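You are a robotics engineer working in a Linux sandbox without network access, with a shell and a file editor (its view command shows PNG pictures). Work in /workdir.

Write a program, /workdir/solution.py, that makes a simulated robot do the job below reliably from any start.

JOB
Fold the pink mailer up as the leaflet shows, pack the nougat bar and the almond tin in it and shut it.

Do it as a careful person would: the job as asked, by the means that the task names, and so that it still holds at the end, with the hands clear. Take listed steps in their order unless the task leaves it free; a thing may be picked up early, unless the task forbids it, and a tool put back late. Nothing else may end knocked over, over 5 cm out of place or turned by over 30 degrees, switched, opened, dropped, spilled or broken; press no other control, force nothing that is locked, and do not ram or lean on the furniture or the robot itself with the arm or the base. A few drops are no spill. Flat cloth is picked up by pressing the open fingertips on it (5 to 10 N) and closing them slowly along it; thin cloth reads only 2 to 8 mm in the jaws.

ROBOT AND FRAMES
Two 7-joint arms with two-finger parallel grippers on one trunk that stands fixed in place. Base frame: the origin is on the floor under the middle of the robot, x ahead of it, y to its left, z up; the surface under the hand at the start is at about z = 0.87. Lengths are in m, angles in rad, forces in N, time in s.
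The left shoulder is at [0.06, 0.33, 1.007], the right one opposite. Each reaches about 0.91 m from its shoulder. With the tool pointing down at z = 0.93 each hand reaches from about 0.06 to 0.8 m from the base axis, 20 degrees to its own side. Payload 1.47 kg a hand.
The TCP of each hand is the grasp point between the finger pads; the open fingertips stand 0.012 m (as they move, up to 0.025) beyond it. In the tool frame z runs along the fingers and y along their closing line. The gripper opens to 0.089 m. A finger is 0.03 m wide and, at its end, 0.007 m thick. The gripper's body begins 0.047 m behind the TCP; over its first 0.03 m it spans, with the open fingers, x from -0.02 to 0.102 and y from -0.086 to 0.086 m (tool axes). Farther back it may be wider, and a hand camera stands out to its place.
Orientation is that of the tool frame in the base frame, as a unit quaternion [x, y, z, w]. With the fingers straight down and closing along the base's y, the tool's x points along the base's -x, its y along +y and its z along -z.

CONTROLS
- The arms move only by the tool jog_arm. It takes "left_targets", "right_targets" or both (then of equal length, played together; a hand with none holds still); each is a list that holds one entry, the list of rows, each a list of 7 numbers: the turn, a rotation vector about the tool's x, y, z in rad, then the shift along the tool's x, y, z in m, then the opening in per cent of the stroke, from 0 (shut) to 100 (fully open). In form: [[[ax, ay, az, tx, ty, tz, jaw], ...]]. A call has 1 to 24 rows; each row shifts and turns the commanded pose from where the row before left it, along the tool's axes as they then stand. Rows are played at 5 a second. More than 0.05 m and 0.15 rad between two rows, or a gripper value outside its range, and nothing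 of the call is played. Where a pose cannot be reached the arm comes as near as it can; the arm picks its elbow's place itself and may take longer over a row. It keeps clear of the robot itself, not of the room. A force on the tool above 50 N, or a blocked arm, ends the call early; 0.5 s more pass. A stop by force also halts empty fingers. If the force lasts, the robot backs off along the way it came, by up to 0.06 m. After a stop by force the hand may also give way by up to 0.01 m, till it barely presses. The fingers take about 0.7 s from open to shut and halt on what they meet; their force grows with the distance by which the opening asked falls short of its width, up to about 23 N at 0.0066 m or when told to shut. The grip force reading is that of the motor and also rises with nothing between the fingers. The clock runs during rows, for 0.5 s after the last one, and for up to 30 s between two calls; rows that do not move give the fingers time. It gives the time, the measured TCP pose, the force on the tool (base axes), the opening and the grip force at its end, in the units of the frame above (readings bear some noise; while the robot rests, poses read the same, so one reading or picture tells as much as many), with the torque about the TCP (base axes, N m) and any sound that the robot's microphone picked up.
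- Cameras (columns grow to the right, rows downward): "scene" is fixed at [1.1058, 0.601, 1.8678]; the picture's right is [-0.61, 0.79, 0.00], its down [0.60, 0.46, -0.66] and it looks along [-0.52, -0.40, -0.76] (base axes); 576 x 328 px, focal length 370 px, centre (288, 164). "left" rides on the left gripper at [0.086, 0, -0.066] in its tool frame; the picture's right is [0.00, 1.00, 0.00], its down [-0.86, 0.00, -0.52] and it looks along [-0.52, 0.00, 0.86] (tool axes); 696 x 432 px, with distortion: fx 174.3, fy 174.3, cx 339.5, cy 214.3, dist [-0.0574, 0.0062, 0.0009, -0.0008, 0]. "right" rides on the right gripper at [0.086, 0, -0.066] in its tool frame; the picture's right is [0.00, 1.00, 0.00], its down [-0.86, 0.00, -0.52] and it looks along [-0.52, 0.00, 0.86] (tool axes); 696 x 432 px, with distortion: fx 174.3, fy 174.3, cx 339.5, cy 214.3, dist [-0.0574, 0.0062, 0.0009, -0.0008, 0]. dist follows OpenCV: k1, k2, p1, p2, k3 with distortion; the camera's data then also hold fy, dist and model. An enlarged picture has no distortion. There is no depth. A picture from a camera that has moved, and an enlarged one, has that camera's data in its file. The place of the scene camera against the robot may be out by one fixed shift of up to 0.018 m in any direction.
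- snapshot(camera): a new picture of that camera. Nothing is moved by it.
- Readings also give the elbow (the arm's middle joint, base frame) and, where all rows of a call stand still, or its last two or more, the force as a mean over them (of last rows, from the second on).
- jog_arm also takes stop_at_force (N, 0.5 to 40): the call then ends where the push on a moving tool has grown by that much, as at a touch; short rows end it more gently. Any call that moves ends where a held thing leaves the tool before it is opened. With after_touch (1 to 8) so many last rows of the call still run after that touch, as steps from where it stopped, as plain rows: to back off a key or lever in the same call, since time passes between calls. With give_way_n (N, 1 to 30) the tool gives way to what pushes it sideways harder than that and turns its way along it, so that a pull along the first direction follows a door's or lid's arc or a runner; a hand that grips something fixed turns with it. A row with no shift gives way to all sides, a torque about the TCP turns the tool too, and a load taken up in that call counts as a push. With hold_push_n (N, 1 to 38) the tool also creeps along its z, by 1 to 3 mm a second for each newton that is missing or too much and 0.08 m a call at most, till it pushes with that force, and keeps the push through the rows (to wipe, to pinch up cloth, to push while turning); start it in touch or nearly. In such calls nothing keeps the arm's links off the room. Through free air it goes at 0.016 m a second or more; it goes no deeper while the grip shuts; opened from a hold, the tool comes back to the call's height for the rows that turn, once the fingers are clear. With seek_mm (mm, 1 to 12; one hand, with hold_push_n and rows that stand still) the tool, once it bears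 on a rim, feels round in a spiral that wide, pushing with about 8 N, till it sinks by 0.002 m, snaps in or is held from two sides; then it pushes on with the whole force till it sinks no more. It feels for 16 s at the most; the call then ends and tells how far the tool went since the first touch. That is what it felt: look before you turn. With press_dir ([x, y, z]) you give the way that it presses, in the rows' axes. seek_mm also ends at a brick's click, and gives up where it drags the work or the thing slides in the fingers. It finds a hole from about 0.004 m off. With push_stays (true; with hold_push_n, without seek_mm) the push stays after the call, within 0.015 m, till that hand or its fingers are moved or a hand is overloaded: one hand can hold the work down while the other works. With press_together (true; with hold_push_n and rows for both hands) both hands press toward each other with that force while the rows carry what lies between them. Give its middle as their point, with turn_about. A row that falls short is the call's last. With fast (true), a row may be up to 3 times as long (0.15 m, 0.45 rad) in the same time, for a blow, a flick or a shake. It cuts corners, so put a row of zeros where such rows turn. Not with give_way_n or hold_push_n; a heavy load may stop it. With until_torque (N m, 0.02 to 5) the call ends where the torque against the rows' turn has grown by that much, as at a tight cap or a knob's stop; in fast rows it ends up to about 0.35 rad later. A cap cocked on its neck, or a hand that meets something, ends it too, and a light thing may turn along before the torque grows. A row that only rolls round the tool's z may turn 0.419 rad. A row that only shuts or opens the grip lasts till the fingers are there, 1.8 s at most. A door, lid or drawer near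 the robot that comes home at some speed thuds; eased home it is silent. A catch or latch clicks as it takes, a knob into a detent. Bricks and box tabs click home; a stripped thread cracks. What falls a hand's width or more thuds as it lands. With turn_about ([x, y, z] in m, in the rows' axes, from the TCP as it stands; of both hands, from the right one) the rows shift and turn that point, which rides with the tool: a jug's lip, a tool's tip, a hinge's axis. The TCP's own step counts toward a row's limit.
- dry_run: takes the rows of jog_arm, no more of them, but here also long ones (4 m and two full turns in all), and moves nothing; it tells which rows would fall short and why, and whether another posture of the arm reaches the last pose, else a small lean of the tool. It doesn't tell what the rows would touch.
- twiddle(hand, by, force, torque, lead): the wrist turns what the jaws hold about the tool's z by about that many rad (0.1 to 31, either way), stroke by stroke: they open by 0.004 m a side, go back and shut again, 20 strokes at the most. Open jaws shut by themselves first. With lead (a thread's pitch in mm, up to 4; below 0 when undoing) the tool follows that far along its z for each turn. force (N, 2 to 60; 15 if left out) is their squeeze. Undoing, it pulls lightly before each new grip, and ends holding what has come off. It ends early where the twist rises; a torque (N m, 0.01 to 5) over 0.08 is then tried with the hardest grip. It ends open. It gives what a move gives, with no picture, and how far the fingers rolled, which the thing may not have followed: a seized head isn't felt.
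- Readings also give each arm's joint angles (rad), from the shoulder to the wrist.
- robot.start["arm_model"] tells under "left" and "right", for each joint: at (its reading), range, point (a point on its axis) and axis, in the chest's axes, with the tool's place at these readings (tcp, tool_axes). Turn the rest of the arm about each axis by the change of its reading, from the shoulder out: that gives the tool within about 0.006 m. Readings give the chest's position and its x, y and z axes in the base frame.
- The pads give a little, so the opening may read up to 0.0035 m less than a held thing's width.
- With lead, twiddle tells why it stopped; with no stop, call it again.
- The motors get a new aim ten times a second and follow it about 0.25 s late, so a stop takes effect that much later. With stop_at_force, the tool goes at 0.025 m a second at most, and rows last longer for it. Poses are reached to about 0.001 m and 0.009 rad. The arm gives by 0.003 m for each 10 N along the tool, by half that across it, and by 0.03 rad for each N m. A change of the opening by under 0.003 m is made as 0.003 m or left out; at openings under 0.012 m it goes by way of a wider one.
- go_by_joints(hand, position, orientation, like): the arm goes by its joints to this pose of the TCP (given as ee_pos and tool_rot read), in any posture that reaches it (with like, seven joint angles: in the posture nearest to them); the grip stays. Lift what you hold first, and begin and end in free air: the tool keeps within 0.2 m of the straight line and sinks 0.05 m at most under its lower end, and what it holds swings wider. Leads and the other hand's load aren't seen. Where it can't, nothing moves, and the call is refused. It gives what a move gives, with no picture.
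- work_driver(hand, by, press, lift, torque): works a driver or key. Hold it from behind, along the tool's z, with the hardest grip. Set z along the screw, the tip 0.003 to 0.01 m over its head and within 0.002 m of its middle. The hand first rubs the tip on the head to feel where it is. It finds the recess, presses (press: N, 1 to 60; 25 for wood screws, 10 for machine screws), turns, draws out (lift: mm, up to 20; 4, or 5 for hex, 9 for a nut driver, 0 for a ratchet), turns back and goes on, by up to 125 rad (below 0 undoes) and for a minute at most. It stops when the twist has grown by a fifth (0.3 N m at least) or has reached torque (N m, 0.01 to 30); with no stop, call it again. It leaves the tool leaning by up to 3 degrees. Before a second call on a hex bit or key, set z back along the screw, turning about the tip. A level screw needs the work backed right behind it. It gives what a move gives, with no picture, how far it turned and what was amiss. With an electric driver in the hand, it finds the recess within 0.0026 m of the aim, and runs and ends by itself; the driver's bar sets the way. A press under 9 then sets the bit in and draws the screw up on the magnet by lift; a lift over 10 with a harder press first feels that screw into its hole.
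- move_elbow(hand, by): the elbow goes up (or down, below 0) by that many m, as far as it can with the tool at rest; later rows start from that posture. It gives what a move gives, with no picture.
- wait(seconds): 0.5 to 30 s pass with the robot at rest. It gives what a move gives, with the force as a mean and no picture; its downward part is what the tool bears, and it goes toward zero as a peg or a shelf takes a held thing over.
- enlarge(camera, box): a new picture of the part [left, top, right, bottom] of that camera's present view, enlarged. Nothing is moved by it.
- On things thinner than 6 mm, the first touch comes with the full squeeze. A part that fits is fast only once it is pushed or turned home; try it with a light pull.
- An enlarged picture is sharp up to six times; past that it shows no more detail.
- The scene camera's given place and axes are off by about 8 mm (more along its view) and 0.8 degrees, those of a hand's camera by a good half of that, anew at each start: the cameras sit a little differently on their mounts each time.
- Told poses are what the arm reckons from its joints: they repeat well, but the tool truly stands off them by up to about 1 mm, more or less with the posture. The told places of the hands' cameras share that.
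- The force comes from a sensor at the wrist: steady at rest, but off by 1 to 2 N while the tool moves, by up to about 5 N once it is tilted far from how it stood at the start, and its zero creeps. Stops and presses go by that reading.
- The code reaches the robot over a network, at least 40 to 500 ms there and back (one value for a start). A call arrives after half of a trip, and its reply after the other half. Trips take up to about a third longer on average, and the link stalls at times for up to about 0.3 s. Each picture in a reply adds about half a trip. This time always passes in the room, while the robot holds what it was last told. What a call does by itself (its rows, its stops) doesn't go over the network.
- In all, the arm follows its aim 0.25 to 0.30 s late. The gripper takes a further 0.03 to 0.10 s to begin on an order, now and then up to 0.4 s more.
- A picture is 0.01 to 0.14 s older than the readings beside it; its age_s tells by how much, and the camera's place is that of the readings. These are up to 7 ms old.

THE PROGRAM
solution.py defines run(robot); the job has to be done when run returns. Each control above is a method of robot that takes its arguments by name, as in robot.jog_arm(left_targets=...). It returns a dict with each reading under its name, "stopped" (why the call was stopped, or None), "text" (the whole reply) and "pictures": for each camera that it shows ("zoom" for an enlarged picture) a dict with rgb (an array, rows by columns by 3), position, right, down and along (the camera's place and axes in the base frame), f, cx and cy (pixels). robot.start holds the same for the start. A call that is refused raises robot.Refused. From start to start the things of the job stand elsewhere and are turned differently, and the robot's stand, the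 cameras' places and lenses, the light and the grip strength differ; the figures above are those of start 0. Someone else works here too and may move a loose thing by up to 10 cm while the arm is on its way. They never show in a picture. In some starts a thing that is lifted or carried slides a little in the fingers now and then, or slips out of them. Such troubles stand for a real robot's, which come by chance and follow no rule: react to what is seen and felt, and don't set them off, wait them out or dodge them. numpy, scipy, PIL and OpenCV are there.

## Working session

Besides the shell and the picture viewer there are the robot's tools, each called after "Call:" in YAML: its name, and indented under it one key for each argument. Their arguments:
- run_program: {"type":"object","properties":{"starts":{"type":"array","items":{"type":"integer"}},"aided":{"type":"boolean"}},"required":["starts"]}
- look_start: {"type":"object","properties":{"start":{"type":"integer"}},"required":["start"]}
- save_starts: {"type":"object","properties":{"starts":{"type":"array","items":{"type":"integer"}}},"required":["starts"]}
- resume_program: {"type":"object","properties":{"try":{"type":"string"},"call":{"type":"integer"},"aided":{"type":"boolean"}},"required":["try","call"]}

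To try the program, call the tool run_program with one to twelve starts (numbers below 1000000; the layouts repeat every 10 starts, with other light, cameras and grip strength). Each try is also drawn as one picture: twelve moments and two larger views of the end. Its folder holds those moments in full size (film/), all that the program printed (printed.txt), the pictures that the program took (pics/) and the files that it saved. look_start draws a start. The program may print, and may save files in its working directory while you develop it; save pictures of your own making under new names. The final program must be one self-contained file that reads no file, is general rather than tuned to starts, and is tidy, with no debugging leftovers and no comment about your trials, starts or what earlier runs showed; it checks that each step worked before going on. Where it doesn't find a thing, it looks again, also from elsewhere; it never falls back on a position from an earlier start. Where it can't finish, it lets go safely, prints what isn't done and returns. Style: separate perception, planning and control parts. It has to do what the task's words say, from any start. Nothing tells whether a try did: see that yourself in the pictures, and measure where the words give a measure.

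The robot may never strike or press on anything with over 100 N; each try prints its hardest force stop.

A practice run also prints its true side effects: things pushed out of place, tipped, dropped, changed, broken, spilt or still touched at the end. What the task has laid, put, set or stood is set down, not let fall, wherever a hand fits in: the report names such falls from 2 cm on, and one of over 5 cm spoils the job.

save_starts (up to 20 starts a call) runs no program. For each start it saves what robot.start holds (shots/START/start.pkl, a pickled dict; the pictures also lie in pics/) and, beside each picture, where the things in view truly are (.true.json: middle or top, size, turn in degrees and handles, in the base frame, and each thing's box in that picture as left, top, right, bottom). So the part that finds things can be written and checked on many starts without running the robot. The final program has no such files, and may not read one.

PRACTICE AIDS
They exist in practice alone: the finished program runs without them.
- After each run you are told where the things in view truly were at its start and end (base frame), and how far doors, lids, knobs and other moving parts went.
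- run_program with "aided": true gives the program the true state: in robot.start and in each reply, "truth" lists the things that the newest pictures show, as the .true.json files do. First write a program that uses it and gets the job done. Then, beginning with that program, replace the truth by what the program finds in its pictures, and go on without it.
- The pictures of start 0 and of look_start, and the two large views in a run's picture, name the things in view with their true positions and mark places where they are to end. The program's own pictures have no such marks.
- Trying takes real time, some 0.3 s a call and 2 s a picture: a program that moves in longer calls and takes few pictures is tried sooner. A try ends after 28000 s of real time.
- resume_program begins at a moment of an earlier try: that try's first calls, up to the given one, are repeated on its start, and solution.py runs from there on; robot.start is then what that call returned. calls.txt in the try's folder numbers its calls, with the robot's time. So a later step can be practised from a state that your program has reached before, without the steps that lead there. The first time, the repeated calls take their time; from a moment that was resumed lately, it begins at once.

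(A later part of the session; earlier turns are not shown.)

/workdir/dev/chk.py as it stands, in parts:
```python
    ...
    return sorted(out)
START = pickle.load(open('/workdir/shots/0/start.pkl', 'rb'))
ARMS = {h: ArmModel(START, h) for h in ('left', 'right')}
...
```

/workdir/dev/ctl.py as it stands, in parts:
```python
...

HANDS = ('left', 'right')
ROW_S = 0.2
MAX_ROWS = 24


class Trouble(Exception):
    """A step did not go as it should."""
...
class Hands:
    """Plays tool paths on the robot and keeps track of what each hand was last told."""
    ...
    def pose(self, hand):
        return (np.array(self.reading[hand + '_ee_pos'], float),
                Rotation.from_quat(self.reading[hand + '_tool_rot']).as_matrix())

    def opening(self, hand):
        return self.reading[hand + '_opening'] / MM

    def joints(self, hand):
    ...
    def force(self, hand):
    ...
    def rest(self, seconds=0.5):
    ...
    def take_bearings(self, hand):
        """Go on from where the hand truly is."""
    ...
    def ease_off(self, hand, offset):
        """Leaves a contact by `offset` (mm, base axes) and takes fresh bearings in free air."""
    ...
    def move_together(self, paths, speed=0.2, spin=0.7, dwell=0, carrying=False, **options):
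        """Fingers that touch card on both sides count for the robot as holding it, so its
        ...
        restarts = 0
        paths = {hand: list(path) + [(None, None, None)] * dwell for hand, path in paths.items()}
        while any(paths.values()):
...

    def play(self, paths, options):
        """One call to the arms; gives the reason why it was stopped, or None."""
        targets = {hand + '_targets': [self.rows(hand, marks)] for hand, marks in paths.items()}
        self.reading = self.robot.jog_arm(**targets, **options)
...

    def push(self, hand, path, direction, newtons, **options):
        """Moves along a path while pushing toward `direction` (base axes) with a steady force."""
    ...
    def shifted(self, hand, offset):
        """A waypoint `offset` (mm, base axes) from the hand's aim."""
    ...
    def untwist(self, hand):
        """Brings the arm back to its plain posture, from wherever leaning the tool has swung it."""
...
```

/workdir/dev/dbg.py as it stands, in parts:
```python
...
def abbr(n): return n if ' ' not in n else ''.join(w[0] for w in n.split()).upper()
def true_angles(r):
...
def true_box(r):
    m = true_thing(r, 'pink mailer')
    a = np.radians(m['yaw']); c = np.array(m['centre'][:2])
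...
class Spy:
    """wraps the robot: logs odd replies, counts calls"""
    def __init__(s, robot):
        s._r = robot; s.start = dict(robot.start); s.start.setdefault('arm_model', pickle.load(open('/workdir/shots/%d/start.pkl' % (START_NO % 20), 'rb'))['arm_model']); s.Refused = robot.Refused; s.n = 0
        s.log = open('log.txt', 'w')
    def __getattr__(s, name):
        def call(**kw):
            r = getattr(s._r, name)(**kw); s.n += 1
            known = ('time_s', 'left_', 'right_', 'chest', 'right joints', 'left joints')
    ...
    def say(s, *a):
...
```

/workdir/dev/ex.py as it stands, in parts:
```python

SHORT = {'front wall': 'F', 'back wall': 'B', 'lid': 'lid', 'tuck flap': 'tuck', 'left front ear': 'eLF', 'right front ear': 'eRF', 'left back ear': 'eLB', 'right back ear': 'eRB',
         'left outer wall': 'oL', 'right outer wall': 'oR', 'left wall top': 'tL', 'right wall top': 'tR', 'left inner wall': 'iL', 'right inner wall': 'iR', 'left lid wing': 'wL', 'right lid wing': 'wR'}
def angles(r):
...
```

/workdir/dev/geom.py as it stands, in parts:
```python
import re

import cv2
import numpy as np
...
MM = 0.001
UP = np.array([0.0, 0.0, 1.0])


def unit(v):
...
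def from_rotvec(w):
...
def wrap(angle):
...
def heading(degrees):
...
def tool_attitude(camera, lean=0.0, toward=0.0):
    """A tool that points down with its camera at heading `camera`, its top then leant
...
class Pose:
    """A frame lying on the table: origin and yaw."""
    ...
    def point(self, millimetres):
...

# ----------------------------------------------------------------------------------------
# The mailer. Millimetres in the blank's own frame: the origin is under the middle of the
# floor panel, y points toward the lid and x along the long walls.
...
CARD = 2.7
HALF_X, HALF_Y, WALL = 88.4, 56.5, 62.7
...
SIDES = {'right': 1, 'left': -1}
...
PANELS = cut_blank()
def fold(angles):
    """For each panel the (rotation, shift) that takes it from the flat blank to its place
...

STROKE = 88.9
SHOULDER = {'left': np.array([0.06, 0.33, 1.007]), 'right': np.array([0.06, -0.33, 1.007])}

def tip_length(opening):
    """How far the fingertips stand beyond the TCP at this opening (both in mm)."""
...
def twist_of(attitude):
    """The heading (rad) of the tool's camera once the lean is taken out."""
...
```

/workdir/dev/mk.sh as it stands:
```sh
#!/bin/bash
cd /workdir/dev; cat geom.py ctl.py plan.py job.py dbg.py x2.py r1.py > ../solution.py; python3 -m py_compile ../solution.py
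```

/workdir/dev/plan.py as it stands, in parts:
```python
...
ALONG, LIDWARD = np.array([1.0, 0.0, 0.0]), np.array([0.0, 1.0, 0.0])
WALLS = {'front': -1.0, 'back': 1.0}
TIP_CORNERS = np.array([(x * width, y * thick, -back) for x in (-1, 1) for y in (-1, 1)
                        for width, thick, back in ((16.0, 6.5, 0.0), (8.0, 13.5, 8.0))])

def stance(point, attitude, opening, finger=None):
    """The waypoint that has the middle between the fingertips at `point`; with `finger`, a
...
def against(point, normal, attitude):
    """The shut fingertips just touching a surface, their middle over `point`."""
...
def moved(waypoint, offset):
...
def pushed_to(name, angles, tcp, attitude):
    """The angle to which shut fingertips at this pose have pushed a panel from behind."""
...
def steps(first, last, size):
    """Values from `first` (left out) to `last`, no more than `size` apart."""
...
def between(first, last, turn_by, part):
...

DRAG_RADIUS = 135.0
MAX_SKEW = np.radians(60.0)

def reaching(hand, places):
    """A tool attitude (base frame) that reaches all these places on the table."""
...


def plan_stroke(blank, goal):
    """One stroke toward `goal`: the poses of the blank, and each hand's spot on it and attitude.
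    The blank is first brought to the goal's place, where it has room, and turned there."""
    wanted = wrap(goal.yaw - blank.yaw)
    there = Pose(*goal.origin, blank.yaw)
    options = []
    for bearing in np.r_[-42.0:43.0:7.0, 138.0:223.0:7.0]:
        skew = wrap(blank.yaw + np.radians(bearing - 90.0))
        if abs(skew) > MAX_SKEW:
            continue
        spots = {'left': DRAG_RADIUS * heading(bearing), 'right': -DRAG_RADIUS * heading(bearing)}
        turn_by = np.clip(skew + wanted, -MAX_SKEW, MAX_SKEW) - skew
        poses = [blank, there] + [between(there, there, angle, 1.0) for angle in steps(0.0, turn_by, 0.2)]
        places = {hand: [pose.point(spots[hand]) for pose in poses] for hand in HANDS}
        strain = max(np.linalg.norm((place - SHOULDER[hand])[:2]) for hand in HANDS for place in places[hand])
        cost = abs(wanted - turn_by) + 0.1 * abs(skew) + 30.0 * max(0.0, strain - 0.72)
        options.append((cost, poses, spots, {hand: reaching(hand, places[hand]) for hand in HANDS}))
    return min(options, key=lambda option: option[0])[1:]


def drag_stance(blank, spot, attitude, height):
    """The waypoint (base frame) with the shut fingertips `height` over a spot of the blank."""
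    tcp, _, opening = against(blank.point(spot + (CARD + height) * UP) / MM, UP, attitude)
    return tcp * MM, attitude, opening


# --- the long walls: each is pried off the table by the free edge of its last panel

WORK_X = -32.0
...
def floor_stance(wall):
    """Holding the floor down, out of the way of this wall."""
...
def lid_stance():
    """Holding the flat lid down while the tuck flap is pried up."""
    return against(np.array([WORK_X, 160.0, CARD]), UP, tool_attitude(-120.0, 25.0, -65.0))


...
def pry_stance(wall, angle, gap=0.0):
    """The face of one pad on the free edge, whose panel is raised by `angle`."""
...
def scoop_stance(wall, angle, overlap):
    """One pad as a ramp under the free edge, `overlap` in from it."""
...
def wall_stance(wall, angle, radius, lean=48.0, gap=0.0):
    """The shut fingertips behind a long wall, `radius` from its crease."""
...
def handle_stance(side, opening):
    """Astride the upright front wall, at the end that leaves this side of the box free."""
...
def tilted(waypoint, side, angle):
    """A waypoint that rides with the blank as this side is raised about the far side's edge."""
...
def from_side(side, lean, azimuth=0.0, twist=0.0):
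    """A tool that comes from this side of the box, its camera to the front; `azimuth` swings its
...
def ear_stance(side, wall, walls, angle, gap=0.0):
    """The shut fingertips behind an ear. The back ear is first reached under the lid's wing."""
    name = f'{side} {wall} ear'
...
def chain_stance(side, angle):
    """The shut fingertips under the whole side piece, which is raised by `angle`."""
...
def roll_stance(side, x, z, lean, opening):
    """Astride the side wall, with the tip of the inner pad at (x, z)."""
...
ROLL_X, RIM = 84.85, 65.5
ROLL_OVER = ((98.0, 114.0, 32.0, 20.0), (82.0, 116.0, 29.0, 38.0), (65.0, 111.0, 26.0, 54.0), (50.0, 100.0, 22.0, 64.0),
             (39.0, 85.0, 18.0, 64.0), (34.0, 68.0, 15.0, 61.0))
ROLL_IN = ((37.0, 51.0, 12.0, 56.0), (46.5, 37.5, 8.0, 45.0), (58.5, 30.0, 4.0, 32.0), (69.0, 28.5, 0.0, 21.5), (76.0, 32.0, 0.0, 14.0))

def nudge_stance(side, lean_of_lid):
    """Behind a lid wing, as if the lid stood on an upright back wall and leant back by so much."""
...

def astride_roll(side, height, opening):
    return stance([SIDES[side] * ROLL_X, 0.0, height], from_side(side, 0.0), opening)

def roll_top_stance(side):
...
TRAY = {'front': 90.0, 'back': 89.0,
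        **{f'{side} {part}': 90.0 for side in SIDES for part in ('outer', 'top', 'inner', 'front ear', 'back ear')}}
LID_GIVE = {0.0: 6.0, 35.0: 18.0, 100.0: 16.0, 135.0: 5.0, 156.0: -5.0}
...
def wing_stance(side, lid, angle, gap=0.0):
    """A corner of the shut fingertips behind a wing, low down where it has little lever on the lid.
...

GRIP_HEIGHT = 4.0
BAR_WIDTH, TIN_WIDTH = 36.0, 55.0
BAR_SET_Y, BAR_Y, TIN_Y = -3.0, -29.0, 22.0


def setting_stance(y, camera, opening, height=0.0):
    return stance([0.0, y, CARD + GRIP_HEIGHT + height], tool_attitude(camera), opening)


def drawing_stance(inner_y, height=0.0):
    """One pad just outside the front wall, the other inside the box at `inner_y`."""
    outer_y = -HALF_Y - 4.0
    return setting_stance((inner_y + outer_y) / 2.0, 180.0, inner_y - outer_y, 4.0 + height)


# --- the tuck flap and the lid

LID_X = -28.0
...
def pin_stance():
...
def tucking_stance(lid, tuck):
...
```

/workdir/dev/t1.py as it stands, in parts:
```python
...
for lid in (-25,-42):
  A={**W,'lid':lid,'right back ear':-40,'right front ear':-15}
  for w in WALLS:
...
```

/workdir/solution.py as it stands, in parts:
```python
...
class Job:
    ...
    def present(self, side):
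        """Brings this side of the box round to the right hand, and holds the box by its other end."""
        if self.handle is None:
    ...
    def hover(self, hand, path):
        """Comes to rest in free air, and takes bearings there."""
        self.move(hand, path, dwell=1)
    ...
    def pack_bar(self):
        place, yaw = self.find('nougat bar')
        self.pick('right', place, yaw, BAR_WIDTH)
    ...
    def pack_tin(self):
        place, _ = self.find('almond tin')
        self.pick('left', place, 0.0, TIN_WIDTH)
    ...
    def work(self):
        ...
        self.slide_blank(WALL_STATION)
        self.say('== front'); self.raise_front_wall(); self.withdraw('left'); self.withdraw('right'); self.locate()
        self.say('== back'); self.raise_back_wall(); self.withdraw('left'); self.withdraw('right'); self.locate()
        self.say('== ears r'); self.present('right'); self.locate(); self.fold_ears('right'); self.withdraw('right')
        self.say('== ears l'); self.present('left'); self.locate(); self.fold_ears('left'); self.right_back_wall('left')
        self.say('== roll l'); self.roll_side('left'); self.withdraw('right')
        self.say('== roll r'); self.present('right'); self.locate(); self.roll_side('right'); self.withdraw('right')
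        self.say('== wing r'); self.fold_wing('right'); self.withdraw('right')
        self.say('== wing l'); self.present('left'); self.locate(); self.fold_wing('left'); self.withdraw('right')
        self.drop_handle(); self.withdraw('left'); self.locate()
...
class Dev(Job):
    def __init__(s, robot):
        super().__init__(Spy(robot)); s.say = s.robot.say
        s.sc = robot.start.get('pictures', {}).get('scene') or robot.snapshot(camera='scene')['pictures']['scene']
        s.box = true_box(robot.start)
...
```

View /tmp/v.png

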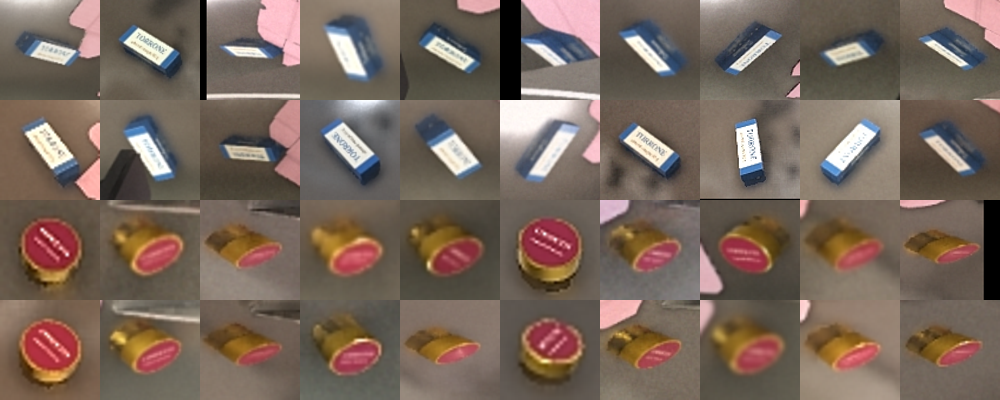

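```bash
cd /workdir/dev; cp job.py job_old.py; python3 - <<'E'
s=open('plan.py').read()
i=s.index('DRAG_RADIUS = 135.0'); j=s.index('def reaching(hand, places):')
s=s[:i]+'''DRAG_MIDDLE, DRAG_RADIUS = 30.0 * LIDWARD, 125.0
SHIFT_FOLLOWS, TURN_FOLLOWS = 0.85, 0.62
MAX_SHIFT, MAX_TURN = 0.17, np.radians(100.0)


'''+s[j:]
i=s.index('def plan_stroke(blank, goal):'); j=s.index('# --- the long walls')
s=s[:i]+'''def plan_stroke(blank, goal):
    """Each hand's track (base frame) for one stroke toward `goal`. The blank follows the fingers
    only in part. It is first brought to the goal's place, where it has room, and turned there."""
    middle = blank.point(DRAG_MIDDLE + CARD * UP)
    shift = (goal.point(DRAG_MIDDLE + CARD * UP) - middle) / SHIFT_FOLLOWS
    distance = np.linalg.norm(shift)
    shift *= min(1.0, MAX_SHIFT / max(distance, MM))
    middle = middle - shift * (1.0 - SHIFT_FOLLOWS) / 2.0
    turn_by = np.clip(wrap(goal.yaw - blank.yaw) / TURN_FOLLOWS, -MAX_TURN, MAX_TURN) if distance < 0.06 else 0.0
    parts = np.linspace(0.0, 1.0, 2 + int(abs(turn_by) / 0.09))
    return {hand: [middle + shift * part + DRAG_RADIUS * MM * heading(side + np.degrees(turn_by) * (part - 0.5)) for part in parts]
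            for hand, side in (('left', 90.0), ('right', -90.0))}


def drag_stance(place, attitude, height):
    """The waypoint (base frame) with the shut fingertips `height` over a place."""
    tcp, _, opening = against(place / MM + height * UP, UP, attitude)
    return tcp * MM, attitude, opening


def viewpoint(hand, target, roll):
    """The waypoint (base frame) from which a hand's camera, rolled by so much, looks down on `target`."""
    bearing = np.degrees(np.arctan2(*(target - SHOULDER[hand])[1::-1]))
    attitude = tool_attitude(bearing + roll, 18.0, bearing + 180.0)
    return target - attitude @ [0.03, 0.0, 0.33], attitude, None


'''+s[j:]
s=s.replace("""(58.5, 30.0, 4.0, 32.0), (69.0, 28.5, 0.0, 21.5), (76.0, 32.0, 0.0, 14.0))""","""(58.5, 30.0, 3.0, 32.0), (68.0, 28.5, -2.0, 22.5))""")
s=s.replace("""def astride_roll(side, height, opening):
    return stance([SIDES[side] * ROLL_X, 0.0, height], from_side(side, 0.0), opening)""","""def astride_roll(side, height, opening, lean=0.0):
    return stance([SIDES[side] * ROLL_X, 0.0, height], from_side(side, lean), opening)""")
s=s.replace("GRIP_HEIGHT = 4.0","GRIP_HEIGHT = 5.0")
open('plan.py','w').write(s)
E
cat > job.py <<'E'


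# ----------------------------------------------------------------------------------------
# The job
# ----------------------------------------------------------------------------------------

WALL_STATION = Pose(0.49, -0.14, TABLE_Z, np.radians(-172.0))
SIDE_STATION = {'right': Pose(0.53, -0.05, TABLE_Z, np.radians(-115.0)),
                'left': Pose(0.48, -0.07, TABLE_Z, np.radians(100.0))}
BAR_PARKING = Pose(0.64, -0.54, TABLE_Z, np.radians(-20.0))
LOOKOUT = {'left': (np.array([0.38, 0.14, 1.19]), tool_attitude(0.0, 30.0, 180.0)),
           'right': (np.array([0.43, -0.38, 1.16]), tool_attitude(0.0, 30.0, 180.0))}
OVER_LEAFLET = 1.21
OTHER = {'left': 'right', 'right': 'left'}
WALL_HAND = {'front': 'left', 'back': 'right'}


class Job:
    def __init__(self, robot):
        self.hands = Hands(robot)
        self.eyes = Eyes(robot, self.hands)
        self.box = None
        self.angles = {}
        self.handle = None

    def placed(self, path, frame=None):
        frame = frame or self.box
        return [(frame.point(tcp), frame.axes @ attitude, opening) for tcp, attitude, opening in path]

    def move(self, hand, path, **options):
        return self.hands.move(hand, self.placed(path), **options)

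    def hover(self, hand, path):
        """Comes to rest in free air, and takes bearings there."""
        self.move(hand, path, dwell=1)
        self.hands.take_bearings(hand)

    def step_away(self, hand, offset, **options):
        self.hands.move(hand, [self.hands.shifted(hand, self.box.axes @ offset)], **options)

    def local(self, position, attitude):
        return self.box.local(position), self.box.axes.T @ attitude

    def get_ready(self):
        """The left hand may stand over the leaflet, so the hands come to their places high up."""
        for hand in HANDS:
            position, _ = self.hands.aim[hand]
            goal, attitude = LOOKOUT[hand]
            high = max(position[2], OVER_LEAFLET)
            self.hands.move(hand, [(np.array([*position[:2], high]), None, None), (np.array([*goal[:2], high]), attitude, 0.0)])
        self.withdraw(*HANDS)

    def withdraw(self, *hands):
        paths = {}
        for hand in hands:
            position, _ = self.hands.aim[hand]
            ceiling = np.interp(np.linalg.norm((position - SHOULDER[hand])[:2]), (0.55, 0.70), (1.15, 1.02))
            above = np.array([*position[:2], max(position[2], min(ceiling, position[2] + 0.12))])
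            paths[hand] = [(above, None, None), (*LOOKOUT[hand], None)]
        self.hands.move_together(paths, dwell=1)
        for hand in hands:
            self.hands.take_bearings(hand)
            self.hands.untwist(hand)

    def look(self, *creases, hands=HANDS):
        pass

    # --- the flat blank

    def slide_blank(self, goal):
        for _ in range(14):
            if np.linalg.norm(self.box.origin - goal.origin) < 0.012 and abs(wrap(self.box.yaw - goal.yaw)) < 0.07:
                return
            tracks = plan_stroke(self.box, goal)
            attitudes = {hand: reaching(hand, tracks[hand]) for hand in HANDS}

            def both(part, height):
                return {hand: [drag_stance(place, attitudes[hand], height) for place in tracks[hand][part]] for hand in HANDS}

            self.hands.move_together(both(slice(1), 110.0))
            self.hands.move_together(both(slice(1), 12.0), dwell=1)
            self.hands.move_together(both(slice(1), -7.0), speed=0.035); self.note('left', 'on'); self.note('right', 'on')
            self.hands.move_together(both(slice(1, None), -7.0), speed=0.06, dwell=1); self.note('left', 'slid'); self.note('right', 'slid')
            self.withdraw(*HANDS)
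            self.look()
        raise Trouble('the blank does not follow the fingers')

    def calibrate(self):
        views = []
        for hand in HANDS:
            views.append(self.eyes.photograph(hand, outline_points(self.box, {})))
            for roll in (-75.0, 75.0):
                self.hands.move(hand, [viewpoint(hand, self.box.point(DRAG_MIDDLE), roll)], spin=0.74, dwell=2)
                views.append(self.eyes.photograph(hand, outline_points(self.box, {})))
            self.withdraw(hand)
        self.keep('calibrate', views)

    # --- the long walls

    def hold_down(self, hand, contact):
        self.hover(hand, [moved(contact, 90.0 * UP), moved(contact, 30.0 * UP)])
        self.move(hand, [moved(contact, 8.0 * UP)], speed=0.1)
        self.move(hand, [moved(contact, -5.0 * UP)], stop_at_force=5)
        self.hands.push(hand, [STAY], -UP, 32.0, dwell=6, push_stays=True); self.note(hand, 'press')

    def pry(self, wall):
        hand, start, side = WALL_HAND[wall], pry_stance(wall, 0.0, 8.0), WALLS[wall] * LIDWARD
        self.hover(hand, [moved(start, 80.0 * UP), moved(start, 30.0 * UP)])
        self.move(hand, [moved(start, 8.0 * UP)], speed=0.1)
        self.move(hand, [moved(start, -6.0 * UP)], stop_at_force=4)
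        inward = self.box.axes @ -side
        self.hands.push(hand, [self.hands.shifted(hand, -0.5 * UP)], inward, 14.0, dwell=11); self.note(hand, 'edge', side)
        slip = self.hands.aim[hand][0] - self.box.point(pry_stance(wall, 0.0)[0])
        arc = self.placed([pry_stance(wall, angle) for angle in steps(0.0, 38.0, 2.0)])
        self.hands.push(hand, [moved(waypoint, slip) for waypoint in arc], inward, 14.0, dwell=4); self.note(hand, 'lifted', side)
        self.hands.ease_off(hand, -25.0 * inward); self.note(hand, 'let', side)
        self.withdraw(hand)

    def scoop(self, wall, path, **options):
        outside = scoop_stance(wall, 0.0, -12.0)
        self.hover(WALL_HAND[wall], [moved(outside, 90.0 * UP), moved(outside, 30.0 * UP)])
        self.move(WALL_HAND[wall], [outside], speed=0.1)
        self.move(WALL_HAND[wall], [scoop_stance(wall, 0.0, 3.0)] + path, **options); self.note(WALL_HAND[wall], 'scooped')

    def overfold_wall(self, wall, begin, end):
        hand, aim = WALL_HAND[wall], end
        self.move(hand, [wall_stance(wall, angle, 46.0) for angle in steps(begin, end, 6.0)], speed=0.06, dwell=4); self.note(hand, 'over')
        for _ in range(3):
            missing = end - pushed_to(wall, {}, *self.local(*self.hands.pose(hand))); self.say('   missing', missing)
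            if missing < 1.0:
                break
            aim = min(aim + 1.3 * missing, end + 22.0)
            self.move(hand, [wall_stance(wall, aim, 46.0)], speed=0.02, dwell=4); self.note(hand, 'more')
        self.hands.rest(CREASE_S); self.note(hand, 'held')
        self.move(hand, [wall_stance(wall, angle, 46.0) for angle in steps(aim, 66.0, 8.0)], speed=0.08); self.note(hand, 'back')
        self.step_away(hand, 40.0 * WALLS[wall] * LIDWARD + 40.0 * UP)
        self.hands.ease_off(OTHER[hand], 90.0 * UP)
        self.withdraw(*HANDS)

    def raise_front_wall(self):
        side = -LIDWARD
        self.hold_down('right', floor_stance('front'))
        self.look(hands=['left'])
        self.pry('front')
        self.look('front', hands=['left'])
        self.scoop('front', [scoop_stance('front', angle, 20.0) for angle in steps(10.0, 70.0, 15.0)], speed=0.05, dwell=14)
        self.step_away('left', 35.0 * side + 25.0 * UP, speed=0.08)
        under = wall_stance('front', 28.0, 50.0)
        self.move('left', [moved(under, 35.0 * side + 30.0 * UP), moved(under, 35.0 * side)], speed=0.08, dwell=1)
        self.move('left', [under], speed=0.06); self.note('left', 'under')
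        self.overfold_wall('front', 28.0, 147.0)
        self.look('front', 'right front ear', 'left front ear')

    def raise_back_wall(self):
        side = LIDWARD
        self.hold_down('left', lid_stance())
        self.look(hands=['right'])
        self.pry('back')
        self.hands.ease_off('left', 90.0 * UP)
        self.hold_down('left', floor_stance('back'))
        self.look('tuck', hands=['right'])
        self.scoop('back', [scoop_stance('back', angle, 22.0) for angle in steps(0.0, 55.0, 5.0)], speed=0.08, dwell=8)
        self.step_away('right', 110.0 * side + 10.0 * UP, speed=0.08)
        under = wall_stance('back', 14.0, 200.0)
        self.move('right', [moved(under, 60.0 * side + 60.0 * UP), moved(under, 60.0 * side)], speed=0.12, dwell=1)
        self.move('right', [under], speed=0.08); self.note('right', 'under')
        self.move('right', [wall_stance('back', angle, 200.0) for angle in steps(14.0, 90.0, 6.0)], speed=0.1)
        self.move('right', [wall_stance('back', 92.0, 46.0)], speed=0.1, dwell=1); self.note('right', 'low')
        self.overfold_wall('back', 92.0, 152.0)
        self.look('back', 'lid', 'tuck', 'right back ear', 'left back ear')

    # --- the left hand turns and holds the box by its front wall

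    def take_handle(self, side):
        astride = handle_stance(side, 30.0)
        self.hover('left', [moved(astride, 90.0 * UP)])
        self.move('left', [astride], speed=0.08)
        self.move('left', [handle_stance(side, opening) for opening in (22.0, 14.0, 8.0, 0.0)], dwell=2); self.note('left', 'handle')
        self.handle = side

    def held(self, opening=0.0):
        """The left hand's waypoint on the handle as it truly lies in the fingers."""
        tcp, attitude = self.local(*self.hands.aim['left'])
        return np.array([*tcp[:2], handle_stance(self.handle, opening)[0][2]]), attitude, opening

    def drop_handle(self):
        astride = self.held(24.0)
        self.move('left', [astride], dwell=2)
        self.move('left', [moved(astride, 100.0 * UP)], speed=0.12)
        self.handle = None

    def carry(self, goal):
        held = self.held()
        bearing = np.arctan2(*(goal.origin - SHOULDER['left'])[1::-1])
        camera = twist_of(self.box.axes @ held[1])
        turn_by = wrap(camera + goal.yaw - self.box.yaw - bearing) - wrap(camera - bearing)
        path = [self.placed([moved(held, 3.0 * UP)], between(self.box, goal, turn_by, part))[0] for part in np.linspace(0.0, 1.0, 13)]
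        self.box = goal
        self.hands.move('left', path + self.placed([held]), speed=0.12, dwell=1); self.note('left', 'carried')

    def present(self, side):
        """Brings this side of the box round to the right hand, and holds the box by its other end."""
        if self.handle is None:
            self.take_handle(OTHER[side] if abs(wrap(self.box.yaw - SIDE_STATION[side].yaw)) > 2.0 else side)
        self.carry(SIDE_STATION[side])
        if self.handle != side:
            self.drop_handle()
            self.withdraw('left')
            self.look('front', 'back', 'lid')
            self.take_handle(side)
        self.look('back', 'lid', hands=['right'])

    # --- ears, side walls and wings

    def fold_ear(self, side, wall):
        walls = {'front': 90.0, 'back': 84.0}
        start = ear_stance(side, wall, walls, 0.0, 48.0 if wall == 'back' else 28.0)
        outside = moved(start, 40.0 * SIDES[side] * ALONG)
        self.hover('right', [moved(outside, 70.0 * UP), outside])
        self.move('right', [start], speed=0.15)
        self.move('right', [ear_stance(side, wall, walls, angle) for angle in steps(-10.0, 162.0, 10.0)], speed=0.06, dwell=2); self.note('right', 'ear')
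        self.hands.rest(CREASE_S)
        self.move('right', [ear_stance(side, wall, walls, angle) for angle in steps(162.0, 75.0, 10.0)], speed=0.08); self.note('right', 'off')
        self.step_away('right', 60.0 * SIDES[side] * ALONG + 60.0 * UP)

    def fold_ears(self, side):
        self.present(side)
        for wall in ('back', 'front'):
            self.fold_ear(side, wall)
        self.withdraw('right')
        self.look('back', 'lid', side + ' front ear', side + ' back ear', hands=['right'])

    def right_back_wall(self, side):
        start = nudge_stance(side, 75.0)
        outside = moved(start, 60.0 * SIDES[side] * ALONG)
        self.move('right', [moved(outside, -90.0 * LIDWARD + 20.0 * UP), outside, start], speed=0.12)
        self.move('right', [nudge_stance(side, lean) for lean in steps(75.0, 14.0, 10.0)], speed=0.08, dwell=6); self.note('right', 'nudged')
        self.move('right', [nudge_stance(side, lean) for lean in steps(14.0, 50.0, 10.0)], speed=0.06)
        self.step_away('right', 70.0 * SIDES[side] * ALONG); self.note('right', 'off')

    def squeeze_roll(self, side):
        """The tabs scrape over the floor on the last stretch; rocking the jaws outward lifts them."""
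        for height in (30.0, 24.0, 34.0):
            self.move('right', [astride_roll(side, height, 22.0, -4.0)], speed=0.03)
            for lean in (-1.0, 3.0, 7.0, 11.0):
                self.move('right', [astride_roll(side, height + 1.0, 0.0, lean)], speed=0.02, spin=0.08, dwell=2); self.note('right', f'rock{lean}')
                if self.hands.opening('right') < 11.5:
                    self.move('right', [astride_roll(side, height + 1.0, 0.0)], spin=0.15)
                    return
        raise Trouble(f'the {side} inner wall does not go in')

    def roll_side(self, side):
        held = self.held()
        self.move('left', [tilted(held, side, 7.5)], speed=0.06)
        under = chain_stance(side, 16.0)
        outside = moved(under, 45.0 * SIDES[side] * ALONG)
        self.hover('right', [moved(outside, 90.0 * UP), outside])
        self.move('right', [under], speed=0.06); self.note('right', 'under')
        self.move('left', [moved(held, -3.0 * UP)], speed=0.05, dwell=2); self.note('left', 'down')
        self.move('right', [chain_stance(side, angle) for angle in steps(16.0, 90.0, 8.0)], speed=0.08); self.note('right', 'raised')
        self.move('right', [roll_stance(side, *entry) for entry in ROLL_OVER], speed=0.04, dwell=4); self.note('right', 'over')
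        self.move('right', [roll_stance(side, *entry) for entry in ROLL_IN], speed=0.025); self.note('right', 'in')
        self.squeeze_roll(side)
        self.hands.push('right', [STAY], -UP, 30.0, dwell=8); self.note('right', 'dragged')
        self.hands.move('right', [(None, None, 30.0)], dwell=4)
        self.hands.ease_off('right', 20.0 * UP)
        top = roll_top_stance(side)
        self.move('right', [astride_roll(side, 85.0, 30.0), moved(top, 20.0 * UP)], speed=0.1, dwell=3)
        self.move('right', [moved(top, 4.0 * UP)], speed=0.05); self.note('right', 'above')
        self.hands.push('right', [STAY], -UP, 28.0, dwell=14); self.note('right', 'pressed')
        self.hands.ease_off('right', 40.0 * UP)
        self.move('left', [held], dwell=1); self.note('right', 'locked')
        self.withdraw('right')
        self.look('back', 'lid', side + ' outer', side + ' top', side + ' inner', hands=['right'])

    def fold_wing(self, side):
        lid = self.angles['lid'] + self.angles['back'] - TRAY['back']
        start = wing_stance(side, lid, 0.0, 15.0)
        outside = moved(start, 50.0 * SIDES[side] * ALONG)
        self.hover('right', [moved(outside, 40.0 * SIDES[side] * ALONG - 50.0 * LIDWARD + 50.0 * UP), outside])
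        self.move('right', [start], speed=0.1)
        self.move('right', [wing_stance(side, lid, angle) for angle in steps(-10.0, 156.0, 9.0)], speed=0.05, dwell=1); self.note('right', 'wing')
        self.hands.rest(CREASE_S)
        self.move('right', [wing_stance(side, lid, angle) for angle in steps(156.0, 70.0, 10.0)], speed=0.08); self.note('right', 'off')
        self.step_away('right', 60.0 * SIDES[side] * ALONG - 20.0 * LIDWARD + 20.0 * UP)
        self.withdraw('right')
        self.look('lid', side + ' wing', hands=['right'])

    # --- the bar and the tin

    def pick(self, item):
        hand = item.hand
        spot = self.find(item)
        self.hands.move(hand, self.placed([grip_stance(item.width + 26.0, 100.0)], spot), dwell=2)
        self.hands.take_bearings(hand)
        spot = self.find(item, spot)
        self.hands.move(hand, self.placed([grip_stance(item.width + 26.0, height) for height in (60.0, 0.0)], spot), speed=0.1)
        self.hands.move(hand, self.placed([grip_stance(item.width + gap) for gap in (8.0, -4.0)], spot), dwell=3); self.note(hand, 'grip')

    def set_down(self, item, spot):
        held = grip_stance(item.width)[:2] + (None,)
        self.hands.move(item.hand, self.placed([moved(held, 8.0 * UP)], spot), speed=0.08, carrying=True)
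        self.hands.move(item.hand, self.placed([moved(held, 0.5 * UP)], spot), speed=0.02, dwell=1, carrying=True); self.note(item.hand, 'set')
        self.hands.move(item.hand, self.placed([grip_stance(item.width + 8.0, 0.5)], spot), dwell=3)
        self.hands.move(item.hand, self.placed([grip_stance(item.width + 8.0, 75.0)], spot), speed=0.08)

    def park_bar(self):
        self.pick(BAR)
        over = self.placed([grip_stance(BAR.width, 20.0)[:2] + (None,)], BAR_PARKING)
        self.hands.move('right', [self.hands.shifted('right', 20.0 * UP)] + over, speed=0.15, dwell=1, carrying=True)
        self.set_down(BAR, BAR_PARKING)
        self.withdraw('right')

    def put_in(self, item, y, camera):
        self.pick(item)
        spot = Pose(*self.box.point([0.0, y, CARD]), self.box.yaw + np.radians(camera))
        over = self.placed([grip_stance(item.width, 85.0)[:2] + (None,)], spot)[0]
        path = [self.hands.shifted(item.hand, 100.0 * UP), moved(over, self.box.axes @ (15.0 * UP - 70.0 * LIDWARD) * MM), over]
        self.hands.move(item.hand, path, speed=0.15, dwell=1, carrying=True)
        self.hands.take_bearings(item.hand)
        self.keep('over ' + item.name, [self.eyes.photograph(item.hand, self.box.point([[-110.0, -80.0, 0.0], [110.0, 80.0, 0.0], [110.0, -80.0, 100.0], [-110.0, 80.0, 100.0]]))])
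        self.set_down(item, spot)

    def pack_bar(self):
        self.put_in(BAR, BAR_SET_Y, 180.0)
        wide, narrow = BAR_SET_Y + BAR.width / 2.0 + 8.0, BAR_Y + BAR.width / 2.0
        self.move('right', [drawing_stance(wide, 70.0)], dwell=2)
        self.move('right', [drawing_stance(wide)], speed=0.06)
        self.move('right', [drawing_stance(y) for y in steps(wide, narrow, 4.0)], dwell=2); self.note('right', 'drawn')
        self.move('right', [drawing_stance(narrow + 6.0)], dwell=1)
        self.move('right', [drawing_stance(narrow + 6.0, 90.0)], speed=0.08)
        self.keep('bar in', [self.eyes.photograph('right', outline_points(self.box, {**self.angles, 'lid': 90.0, 'tuck': 90.0}))])
        self.withdraw('right')
        self.look('lid')

    def pack_tin(self):
        self.put_in(TIN, TIN_Y, -90.0)
        self.keep('tin in', [self.eyes.photograph('left', outline_points(self.box, {**self.angles, 'lid': 90.0, 'tuck': 90.0}))])
        self.withdraw('left')
        self.look('lid')

    # --- the lid

    def pin(self):
        contact = pin_stance()
        inward = -np.cos(np.radians(11.0)) * UP - np.sin(np.radians(11.0)) * ALONG
        self.hover('left', [moved(contact, -70.0 * inward - 40.0 * LIDWARD), moved(contact, -25.0 * inward)])
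        self.move('left', [moved(contact, -3.0 * inward)], speed=0.05)
        self.hands.push('left', [STAY], self.box.axes @ inward, 22.0, dwell=10, push_stays=True); self.note('left', 'pinned')

    def crease_tuck(self):
        lid, tuck = self.angles['lid'] + self.angles['back'] - TRAY['back'], self.angles['tuck']
        self.hover('right', [moved(tuck_stance(lid, tuck, 60.0, -30.0), -100.0 * ALONG), tuck_stance(lid, tuck, 60.0, -30.0)])
        self.move('right', [tuck_stance(lid, tuck, 60.0)], speed=0.08)
        self.move('right', [tuck_stance(lid, tuck, opening) for opening in (45.0, 30.0, 16.0, 0.0)], dwell=3); self.note('right', 'pinch')
        self.move('right', [tuck_stance(np.interp(angle, (tuck, 116.0), (lid, -62.0)), angle, 0.0) for angle in steps(tuck, 116.0, 8.0)], speed=0.06, dwell=1); self.note('right', 'creased')
        self.hands.rest(CREASE_S)
        self.move('right', [tuck_stance(np.interp(angle, (68.0, 116.0), (-40.0, -62.0)), angle, 0.0) for angle in steps(116.0, 68.0, 8.0)], speed=0.06)
        self.move('right', [tuck_stance(-40.0, 68.0, 50.0)], dwell=3)
        self.move('right', [tuck_stance(-40.0, 68.0, 50.0, -25.0)], speed=0.08); self.note('right', 'free')
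        self.withdraw('right')
        self.look('lid', 'tuck', hands=['right'])

    def swing_lid(self):
        start = swinging_stance(-56.0)
        self.hover('right', [moved(start, 70.0 * UP - 70.0 * ALONG), moved(start, 70.0 * UP)])
        self.move('right', [start], speed=0.1); self.note('right', 'behind')
        self.move('right', [swinging_stance(angle) for angle in steps(-56.0, 58.0, 8.0)], speed=0.08, dwell=1); self.note('right', 'swung')
        self.hands.rest(CREASE_S)
        self.move('right', [swinging_stance(angle) for angle in steps(58.0, 8.0, 8.0)], speed=0.08, dwell=1); self.note('right', 'back')

    def tuck_in(self):
        self.move('right', [straddling_stance(0.0)], speed=0.06, dwell=2)
        self.move('right', [straddling_stance(angle) for angle in steps(0.0, 45.0, 8.0)], speed=0.06, dwell=1); self.note('right', 'astride')
        self.move('right', [tucking_stance(*angles) for angles in TUCKING], speed=0.025, spin=0.25, dwell=1); self.note('right', 'tucking')
        self.move('right', [tucking_stance(*angles) for angles in ENTERING], speed=0.025, spin=0.25, dwell=1); self.note('right', 'entered')
        self.move('right', [closing_stance(66.0, 36.0, 15.0, 52.0), closing_stance(66.0, 36.0, 0.0, 64.0)], speed=0.03, dwell=1); self.note('right', 'let')
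        self.move('right', [closing_stance(angle, 36.0, 0.0, 64.0) for angle in (74.0, 82.0, 88.0, 95.0)], speed=0.03, dwell=6); self.note('right', 'down')
        self.hands.ease_off('right', 60.0 * UP)

    def shut(self):
        self.pin()
        self.look('lid', 'tuck', hands=['right'])
        self.crease_tuck()
        self.swing_lid()
        self.tuck_in()
        self.hands.ease_off('left', 60.0 * UP)
        self.withdraw(*HANDS)
        self.hands.rest(3.0)
        self.look('lid', 'tuck')

    def work(self):
        self.get_ready()
        self.survey()
        self.park_bar()
        self.look()
        self.slide_blank(WALL_STATION)
        self.calibrate()
        self.say('== front'); self.raise_front_wall()
        self.say('== back'); self.raise_back_wall()
        self.say('== ears r'); self.fold_ears('right')
        self.say('== ears l'); self.fold_ears('left')
        self.right_back_wall('left')
        self.say('== roll l'); self.roll_side('left')
        self.say('== roll r'); self.present('right'); self.roll_side('right')
        self.say('== wing r'); self.fold_wing('right')
        self.say('== wing l'); self.present('left'); self.fold_wing('left')
        self.drop_handle(); self.withdraw('left'); self.look('lid')
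        self.say('== pack'); self.pack_bar(); self.pack_tin(); self.items()
        self.say('== shut'); self.shut()
E
cat > see.py <<'E'


# ----------------------------------------------------------------------------------------
# Perception: cameras
# ----------------------------------------------------------------------------------------


def axes_of(picture):
    return Rotation.from_matrix(np.column_stack([picture[key] for key in ('right', 'down', 'along')])).as_matrix()


def distorted(lens, rays):
    """Pixels of rays that are given in a camera's axes."""
    x, y = (rays[..., k] / np.maximum(rays[..., 2], 1e-3) for k in (0, 1))
    if 'dist' in lens:
        k1, k2, p1, p2, k3 = lens['dist']
        r2 = np.minimum(x * x + y * y, 8.0)
        radial = 1.0 + r2 * (k1 + r2 * (k2 + r2 * k3))
        x, y = x * radial + 2.0 * p1 * x * y + p2 * (r2 + 2.0 * x * x), y * radial + p1 * (r2 + 2.0 * y * y) + 2.0 * p2 * x * y
    return np.stack([lens['f'] * x + lens['cx'], lens.get('fy', lens['f']) * y + lens['cy']], -1)


def outline_points(box, angles):
    """The corners of all panels (base frame)."""
    return box.point(np.vstack([np.c_[PANELS[name].outline, np.zeros(len(PANELS[name].outline))] @ rot.T + shift
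                                for name, (rot, shift) in fold(angles).items()]))


class Eyes:
    """Takes pictures with the hands' cameras."""

    def __init__(self, robot, hands):
        self.robot, self.hands = robot, hands
        self.lenses = {hand: robot.start['pictures'][hand] for hand in HANDS}
        self.mounts = {}
        for hand, picture in self.lenses.items():
            position, attitude = hands.pose(hand)
            self.mounts[hand] = (np.array(picture['position']) - position) @ attitude, attitude.T @ axes_of(picture)

    def snapshot(self, camera):
        return dict(self.robot.snapshot(camera=camera)['pictures'][camera], camera=camera)

    def photograph(self, hand, points):
        """An enlarged picture that holds these points."""
        position, attitude = self.hands.pose(hand)
        offset, axes = self.mounts[hand]
        pixels = distorted(self.lenses[hand], ((points - position) @ attitude - offset) @ axes)
        height, width = self.lenses[hand]['rgb'].shape[:2]
        left, top = np.clip(pixels.min(0) - 16.0, 0.0, [width - 60, height - 60])
        right, bottom = np.clip(pixels.max(0) + 16.0, [left + 59, top + 59], [width, height])
        return dict(self.robot.enlarge(camera=hand, box=[int(left), int(top), int(right), int(bottom)])['pictures']['zoom'], camera=hand)
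E
python3 - <<'E'
s=open('geom.py').read()
s=s.replace("UP = np.array([0.0, 0.0, 1.0])\n","UP = np.array([0.0, 0.0, 1.0])\nTABLE_Z = 0.87\n")
s=s.replace("STROKE = 88.9\n","HANDS = ('left', 'right')\nSTROKE = 88.9\n")
s=s.replace("import re\n","import re\nfrom collections import namedtuple\n")
s=s.replace("""# ----------------------------------------------------------------------------------------
# The robot's shape""","""Item = namedtuple('Item', 'name length width height hand')
BAR = Item('nougat bar', 115.0, 36.0, 19.0, 'right')
TIN = Item('almond tin', 55.0, 55.0, 20.0, 'left')


# ----------------------------------------------------------------------------------------
# The robot's shape""")
open('geom.py','w').write(s)
s=open('ctl.py').read()
s=s.replace("HANDS = ('left', 'right')\n","").replace("MAX_ROWS = 24\n","MAX_ROWS = 24\nSTAY = (None, None, None)\n").replace("[(None, None, None)]","[STAY]")
open('ctl.py','w').write(s)
s=open('plan.py').read()
i=s.index('BAR_WIDTH, TIN_WIDTH'); j=s.index('# --- the tuck flap and the lid')
s=s[:i]+'''BAR_SET_Y, BAR_Y, TIN_Y = -3.0, -29.0, 22.0


def grip_stance(opening, height=0.0):
    """Astride an item, in the frame of the spot where it lies."""
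    return stance([0.0, 0.0, GRIP_HEIGHT + height], tool_attitude(0.0), opening)


def drawing_stance(inner_y, height=0.0):
    """One pad just outside the front wall, the other inside the box at `inner_y`."""
    outer_y = -HALF_Y - 4.0
    return stance([0.0, (inner_y + outer_y) / 2.0, CARD + 8.0 + height], tool_attitude(180.0), inner_y - outer_y)


'''+s[j:]
s=s.replace("WALLS = {'front': -1.0, 'back': 1.0}\n","WALLS = {'front': -1.0, 'back': 1.0}\nCREASE_S = 6.0\n")
open('plan.py','w').write(s)
s=open('dbg.py').read()
s=s.replace("s.Refused = robot.Refused;","s.start['pictures'] = {**{k: robot.snapshot(camera=k)['pictures'][k] for k in ('left', 'right') if k not in s.start.get('pictures', {})}, **s.start.get('pictures', {})}; s.last = robot.start; s.known = {}; s.Refused = robot.Refused;")
s=s.replace("r = getattr(s._r, name)(**kw); s.n += 1","r = s.last = getattr(s._r, name)(**kw); s.n += 1\n            for t in r.get('truth', []): s.known[t['name']] = t")
open('dbg.py','w').write(s)
E
cat > x2.py <<'E'

class Dev(Job):
    def __init__(s, robot):
        super().__init__(Spy(robot)); s.robot = s.hands.robot; s.say = s.robot.say; s.k = 0
        s.box = true_box(robot.start)
    def all_angles(s): return true_angles({'truth': list(s.robot.known.values())})
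    def keep(s, tag, views, **more):
        try: b = true_box(s.robot.last)
        except Exception: b = s.box
        s.k += 1
        vs = [dict(v, rgb=cv2.imencode('.png', v['rgb'])[1]) for v in views]
        pickle.dump(dict(tag=tag, n=s.robot.n, views=vs, true=(*b.origin, b.yaw), angles=s.all_angles(), prior=(*s.box.origin, s.box.yaw), prior_angles=dict(s.angles), known=s.robot.known,
                         hands={k: (*s.hands.pose(k), s.hands.opening(k)) for k in HANDS}, **more), open(f'look{s.k:02d}.pkl', 'wb'))
        return b
    def survey(s):
        s.keep('survey', [s.eyes.snapshot(k) for k in ('scene', 'left', 'right')])
    def look(s, *creases, hands=HANDS):
        try: guess = true_box(s.robot.last)
        except Exception: guess = s.box
        views = [s.eyes.photograph(k, outline_points(guess, s.all_angles())) for k in hands]
        s.box = s.keep('look', views, creases=creases); s.angles = s.all_angles()
        s.say(f'#{s.robot.n} look{s.k}', ' '.join(f'{abbr(k)}={v:.0f}' for k, v in sorted(s.angles.items()) if abs(v) > 1.5), s.box.origin[:2] * 1000, f'{np.degrees(s.box.yaw):.1f}')
    def note(s, hand, tag, finger=None):
        h = s.hands; p, R = h.pose(hand); o = h.opening(hand); off = np.array([0, 0, tip_length(o)])
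        if finger is not None: off[1] = np.sign(R[:, 1] @ s.box.axes @ finger) * o / 2
        lag = (p - h.aim[hand][0]) @ s.box.axes / MM
        s.say(f"#{s.robot.n} {tag:7s} {hand[0]} p={s.box.local(p + R @ off * MM)} d={lag} F={h.force(hand) @ s.box.axes} op={o:.1f} {s.changes(h.reading)}")
    def find(s, item, near=None):
        if near is None: v = s.eyes.snapshot(item.hand)
        else: v = s.eyes.photograph(item.hand, near.point([[x, y, 10] for x in (-90, 90) for y in (-90, 90)]))
        s.keep(('find ' if near is None else 'close ') + item.name, [v])
        t = s.robot.known[item.name]; p = np.array(t['centre']); o = p - SHOULDER[item.hand]; b = np.arctan2(o[1], o[0])
        s.say('   found', item.name, p * 1000, t['yaw'])
        return Pose(*p[:2], TABLE_Z, b + wrap(2 * (np.radians(t['yaw']) - b)) / 2 if item is BAR else 0.0)
    def items(s):
        for n in ('nougat bar', 'almond tin'):
            t = s.robot.known.get(n); s.say(n, t and (s.box.local(t['centre']), t['yaw'] - np.degrees(s.box.yaw)))
    def arm(s, hand):
        s.say('   arm', hand, s.hands.joints(hand), np.array(s.hands.reading[hand + '_elbow']) * 100)
    def changes(s, r):
        now = {abbr(k): f'{v:.0f}'.replace('-0', '0') for k, v in true_angles(r).items()}; old = s.__dict__.setdefault('seen', {})
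        out = ' '.join(f'{k}={v}' for k, v in now.items() if abs(float(old.get(k, '0')) - float(v)) > 1); old.update({k: v for k, v in now.items() if f'{k}=' in out}); return out
E
cat > r1.py <<'E'
START_NO = 0
def run(robot):
    e = Dev(robot); h = e.hands
    try: e.work()
    except Trouble as t: e.say('TROUBLE', t); e.arm('left'); e.arm('right'); robot.snapshot(camera='scene')
    except Exception:
        import traceback; e.say('CRASH', traceback.format_exc())
E
sed -i 's/cat geom.py ctl.py plan.py job.py/cat geom.py see.py plan.py ctl.py job.py/' mk.sh; ./mk.sh
cat > mock.py <<'E'
"""kinematic stand-in for the robot: catches crashes and too long rows before a real run"""
import pickle, sys, os, numpy as np
from scipy.spatial.transform import Rotation as R
os.makedirs('/tmp/mock', exist_ok=True); os.chdir('/tmp/mock')
S = {}; exec(open('/workdir/solution.py').read(), S)
class Mock:
    class Refused(Exception): pass
    def __init__(s):
        s.start = pickle.load(open('/workdir/shots/0/start.pkl', 'rb')); s.r = dict(s.start); s.rows = 0; s.calls = 0
        s.truth = [dict(name='pink mailer', centre=[.49, -.14, .871], yaw=-172.), dict(name='nougat bar', centre=[.64, -.3, .88], yaw=10.), dict(name='almond tin', centre=[.64, .3, .88], yaw=10.)]
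        s.truth += [dict(name='pink mailer ' + n, now=v, pivot=[.49, -.14, .87]) for n, v in (('lid', -33), ('tuck flap', 17))]
        s.truth += [dict(name='pink mailer back wall', now=89, pivot=[.498, -.196, .87])]
        s.start['truth'] = s.truth
    def reply(s, **k): s.calls += 1; return dict(s.r, stopped=None, text='taken', truth=s.truth, **k)
    def jog_arm(s, **k):
        for h in ('left', 'right'):
            if h + '_targets' not in k: continue
            rows = k[h + '_targets'][0]; assert 1 <= len(rows) <= 24
            p = np.array(s.r[h + '_ee_pos']); Q = R.from_quat(s.r[h + '_tool_rot'])
            for row in rows:
                assert np.linalg.norm(row[:3]) <= .15 and np.linalg.norm(row[3:6]) <= .05, row
                p = p + Q.apply(row[3:6]); Q = Q * R.from_rotvec(row[:3])
            s.r[h + '_ee_pos'] = p; s.r[h + '_tool_rot'] = Q.as_quat(); s.r[h + '_opening'] = row[6] * .000889
        s.rows += len(rows); return s.reply()
    def go_by_joints(s, **k): return s.reply()
    def wait(s, **k): s.rows += k['seconds'] * 5; return s.reply()
    def snapshot(s, camera): return s.reply(pictures=s.start['pictures']) if 0 else dict(s.reply(), pictures=s.start['pictures'])
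    def enlarge(s, camera, box): assert box[0] < box[2] and box[1] < box[3], box; return dict(s.reply(), pictures={'zoom': s.start['pictures'][camera]})
m = Mock(); S['run'](m); print(m.calls, m.rows / 5); print(open('log.txt').read()[-700:])
E
python3 mock.py
```

```text
330 499.8
10 look37 back=89 lid=-33 tuck=17 [ 490. -140.] -172.0
#312 behind  r p=[-28.  140.4  97.6] d=[0. 0. 0.] F=[0. 0. 0.] op=0.0 
#313 swung   r p=[-28.  -14.7 113.8] d=[0. 0. 0.] F=[0. 0. 0.] op=0.0 
#315 back    r p=[-28.   52.9 151.8] d=[0. 0. 0.] F=[0. 0. 0.] op=0.0 
#317 astride r p=[-28.  -33.5 131.3] d=[-0.  0.  0.] F=[0. 0. 0.] op=86.0 
#318 tucking r p=[-28.  -17.8 105.4] d=[-0.  0.  0.] F=[0. 0. 0.] op=39.9 
#319 entered r p=[-28.  -26.8  86. ] d=[-0. -0.  0.] F=[0. 0. 0.] op=41.9 
#320 let     r p=[-28.  -40.6  96.4] d=[-0. -0.  0.] F=[0. 0. 0.] op=64.0 
#321 down    r p=[-28.  -48.   60.2] d=[-0. -0.  0.] F=[0. 0. 0.] op=64.0 
#330 look38 back=89 lid=-33 tuck=17 [ 490. -140.] -172.0
```

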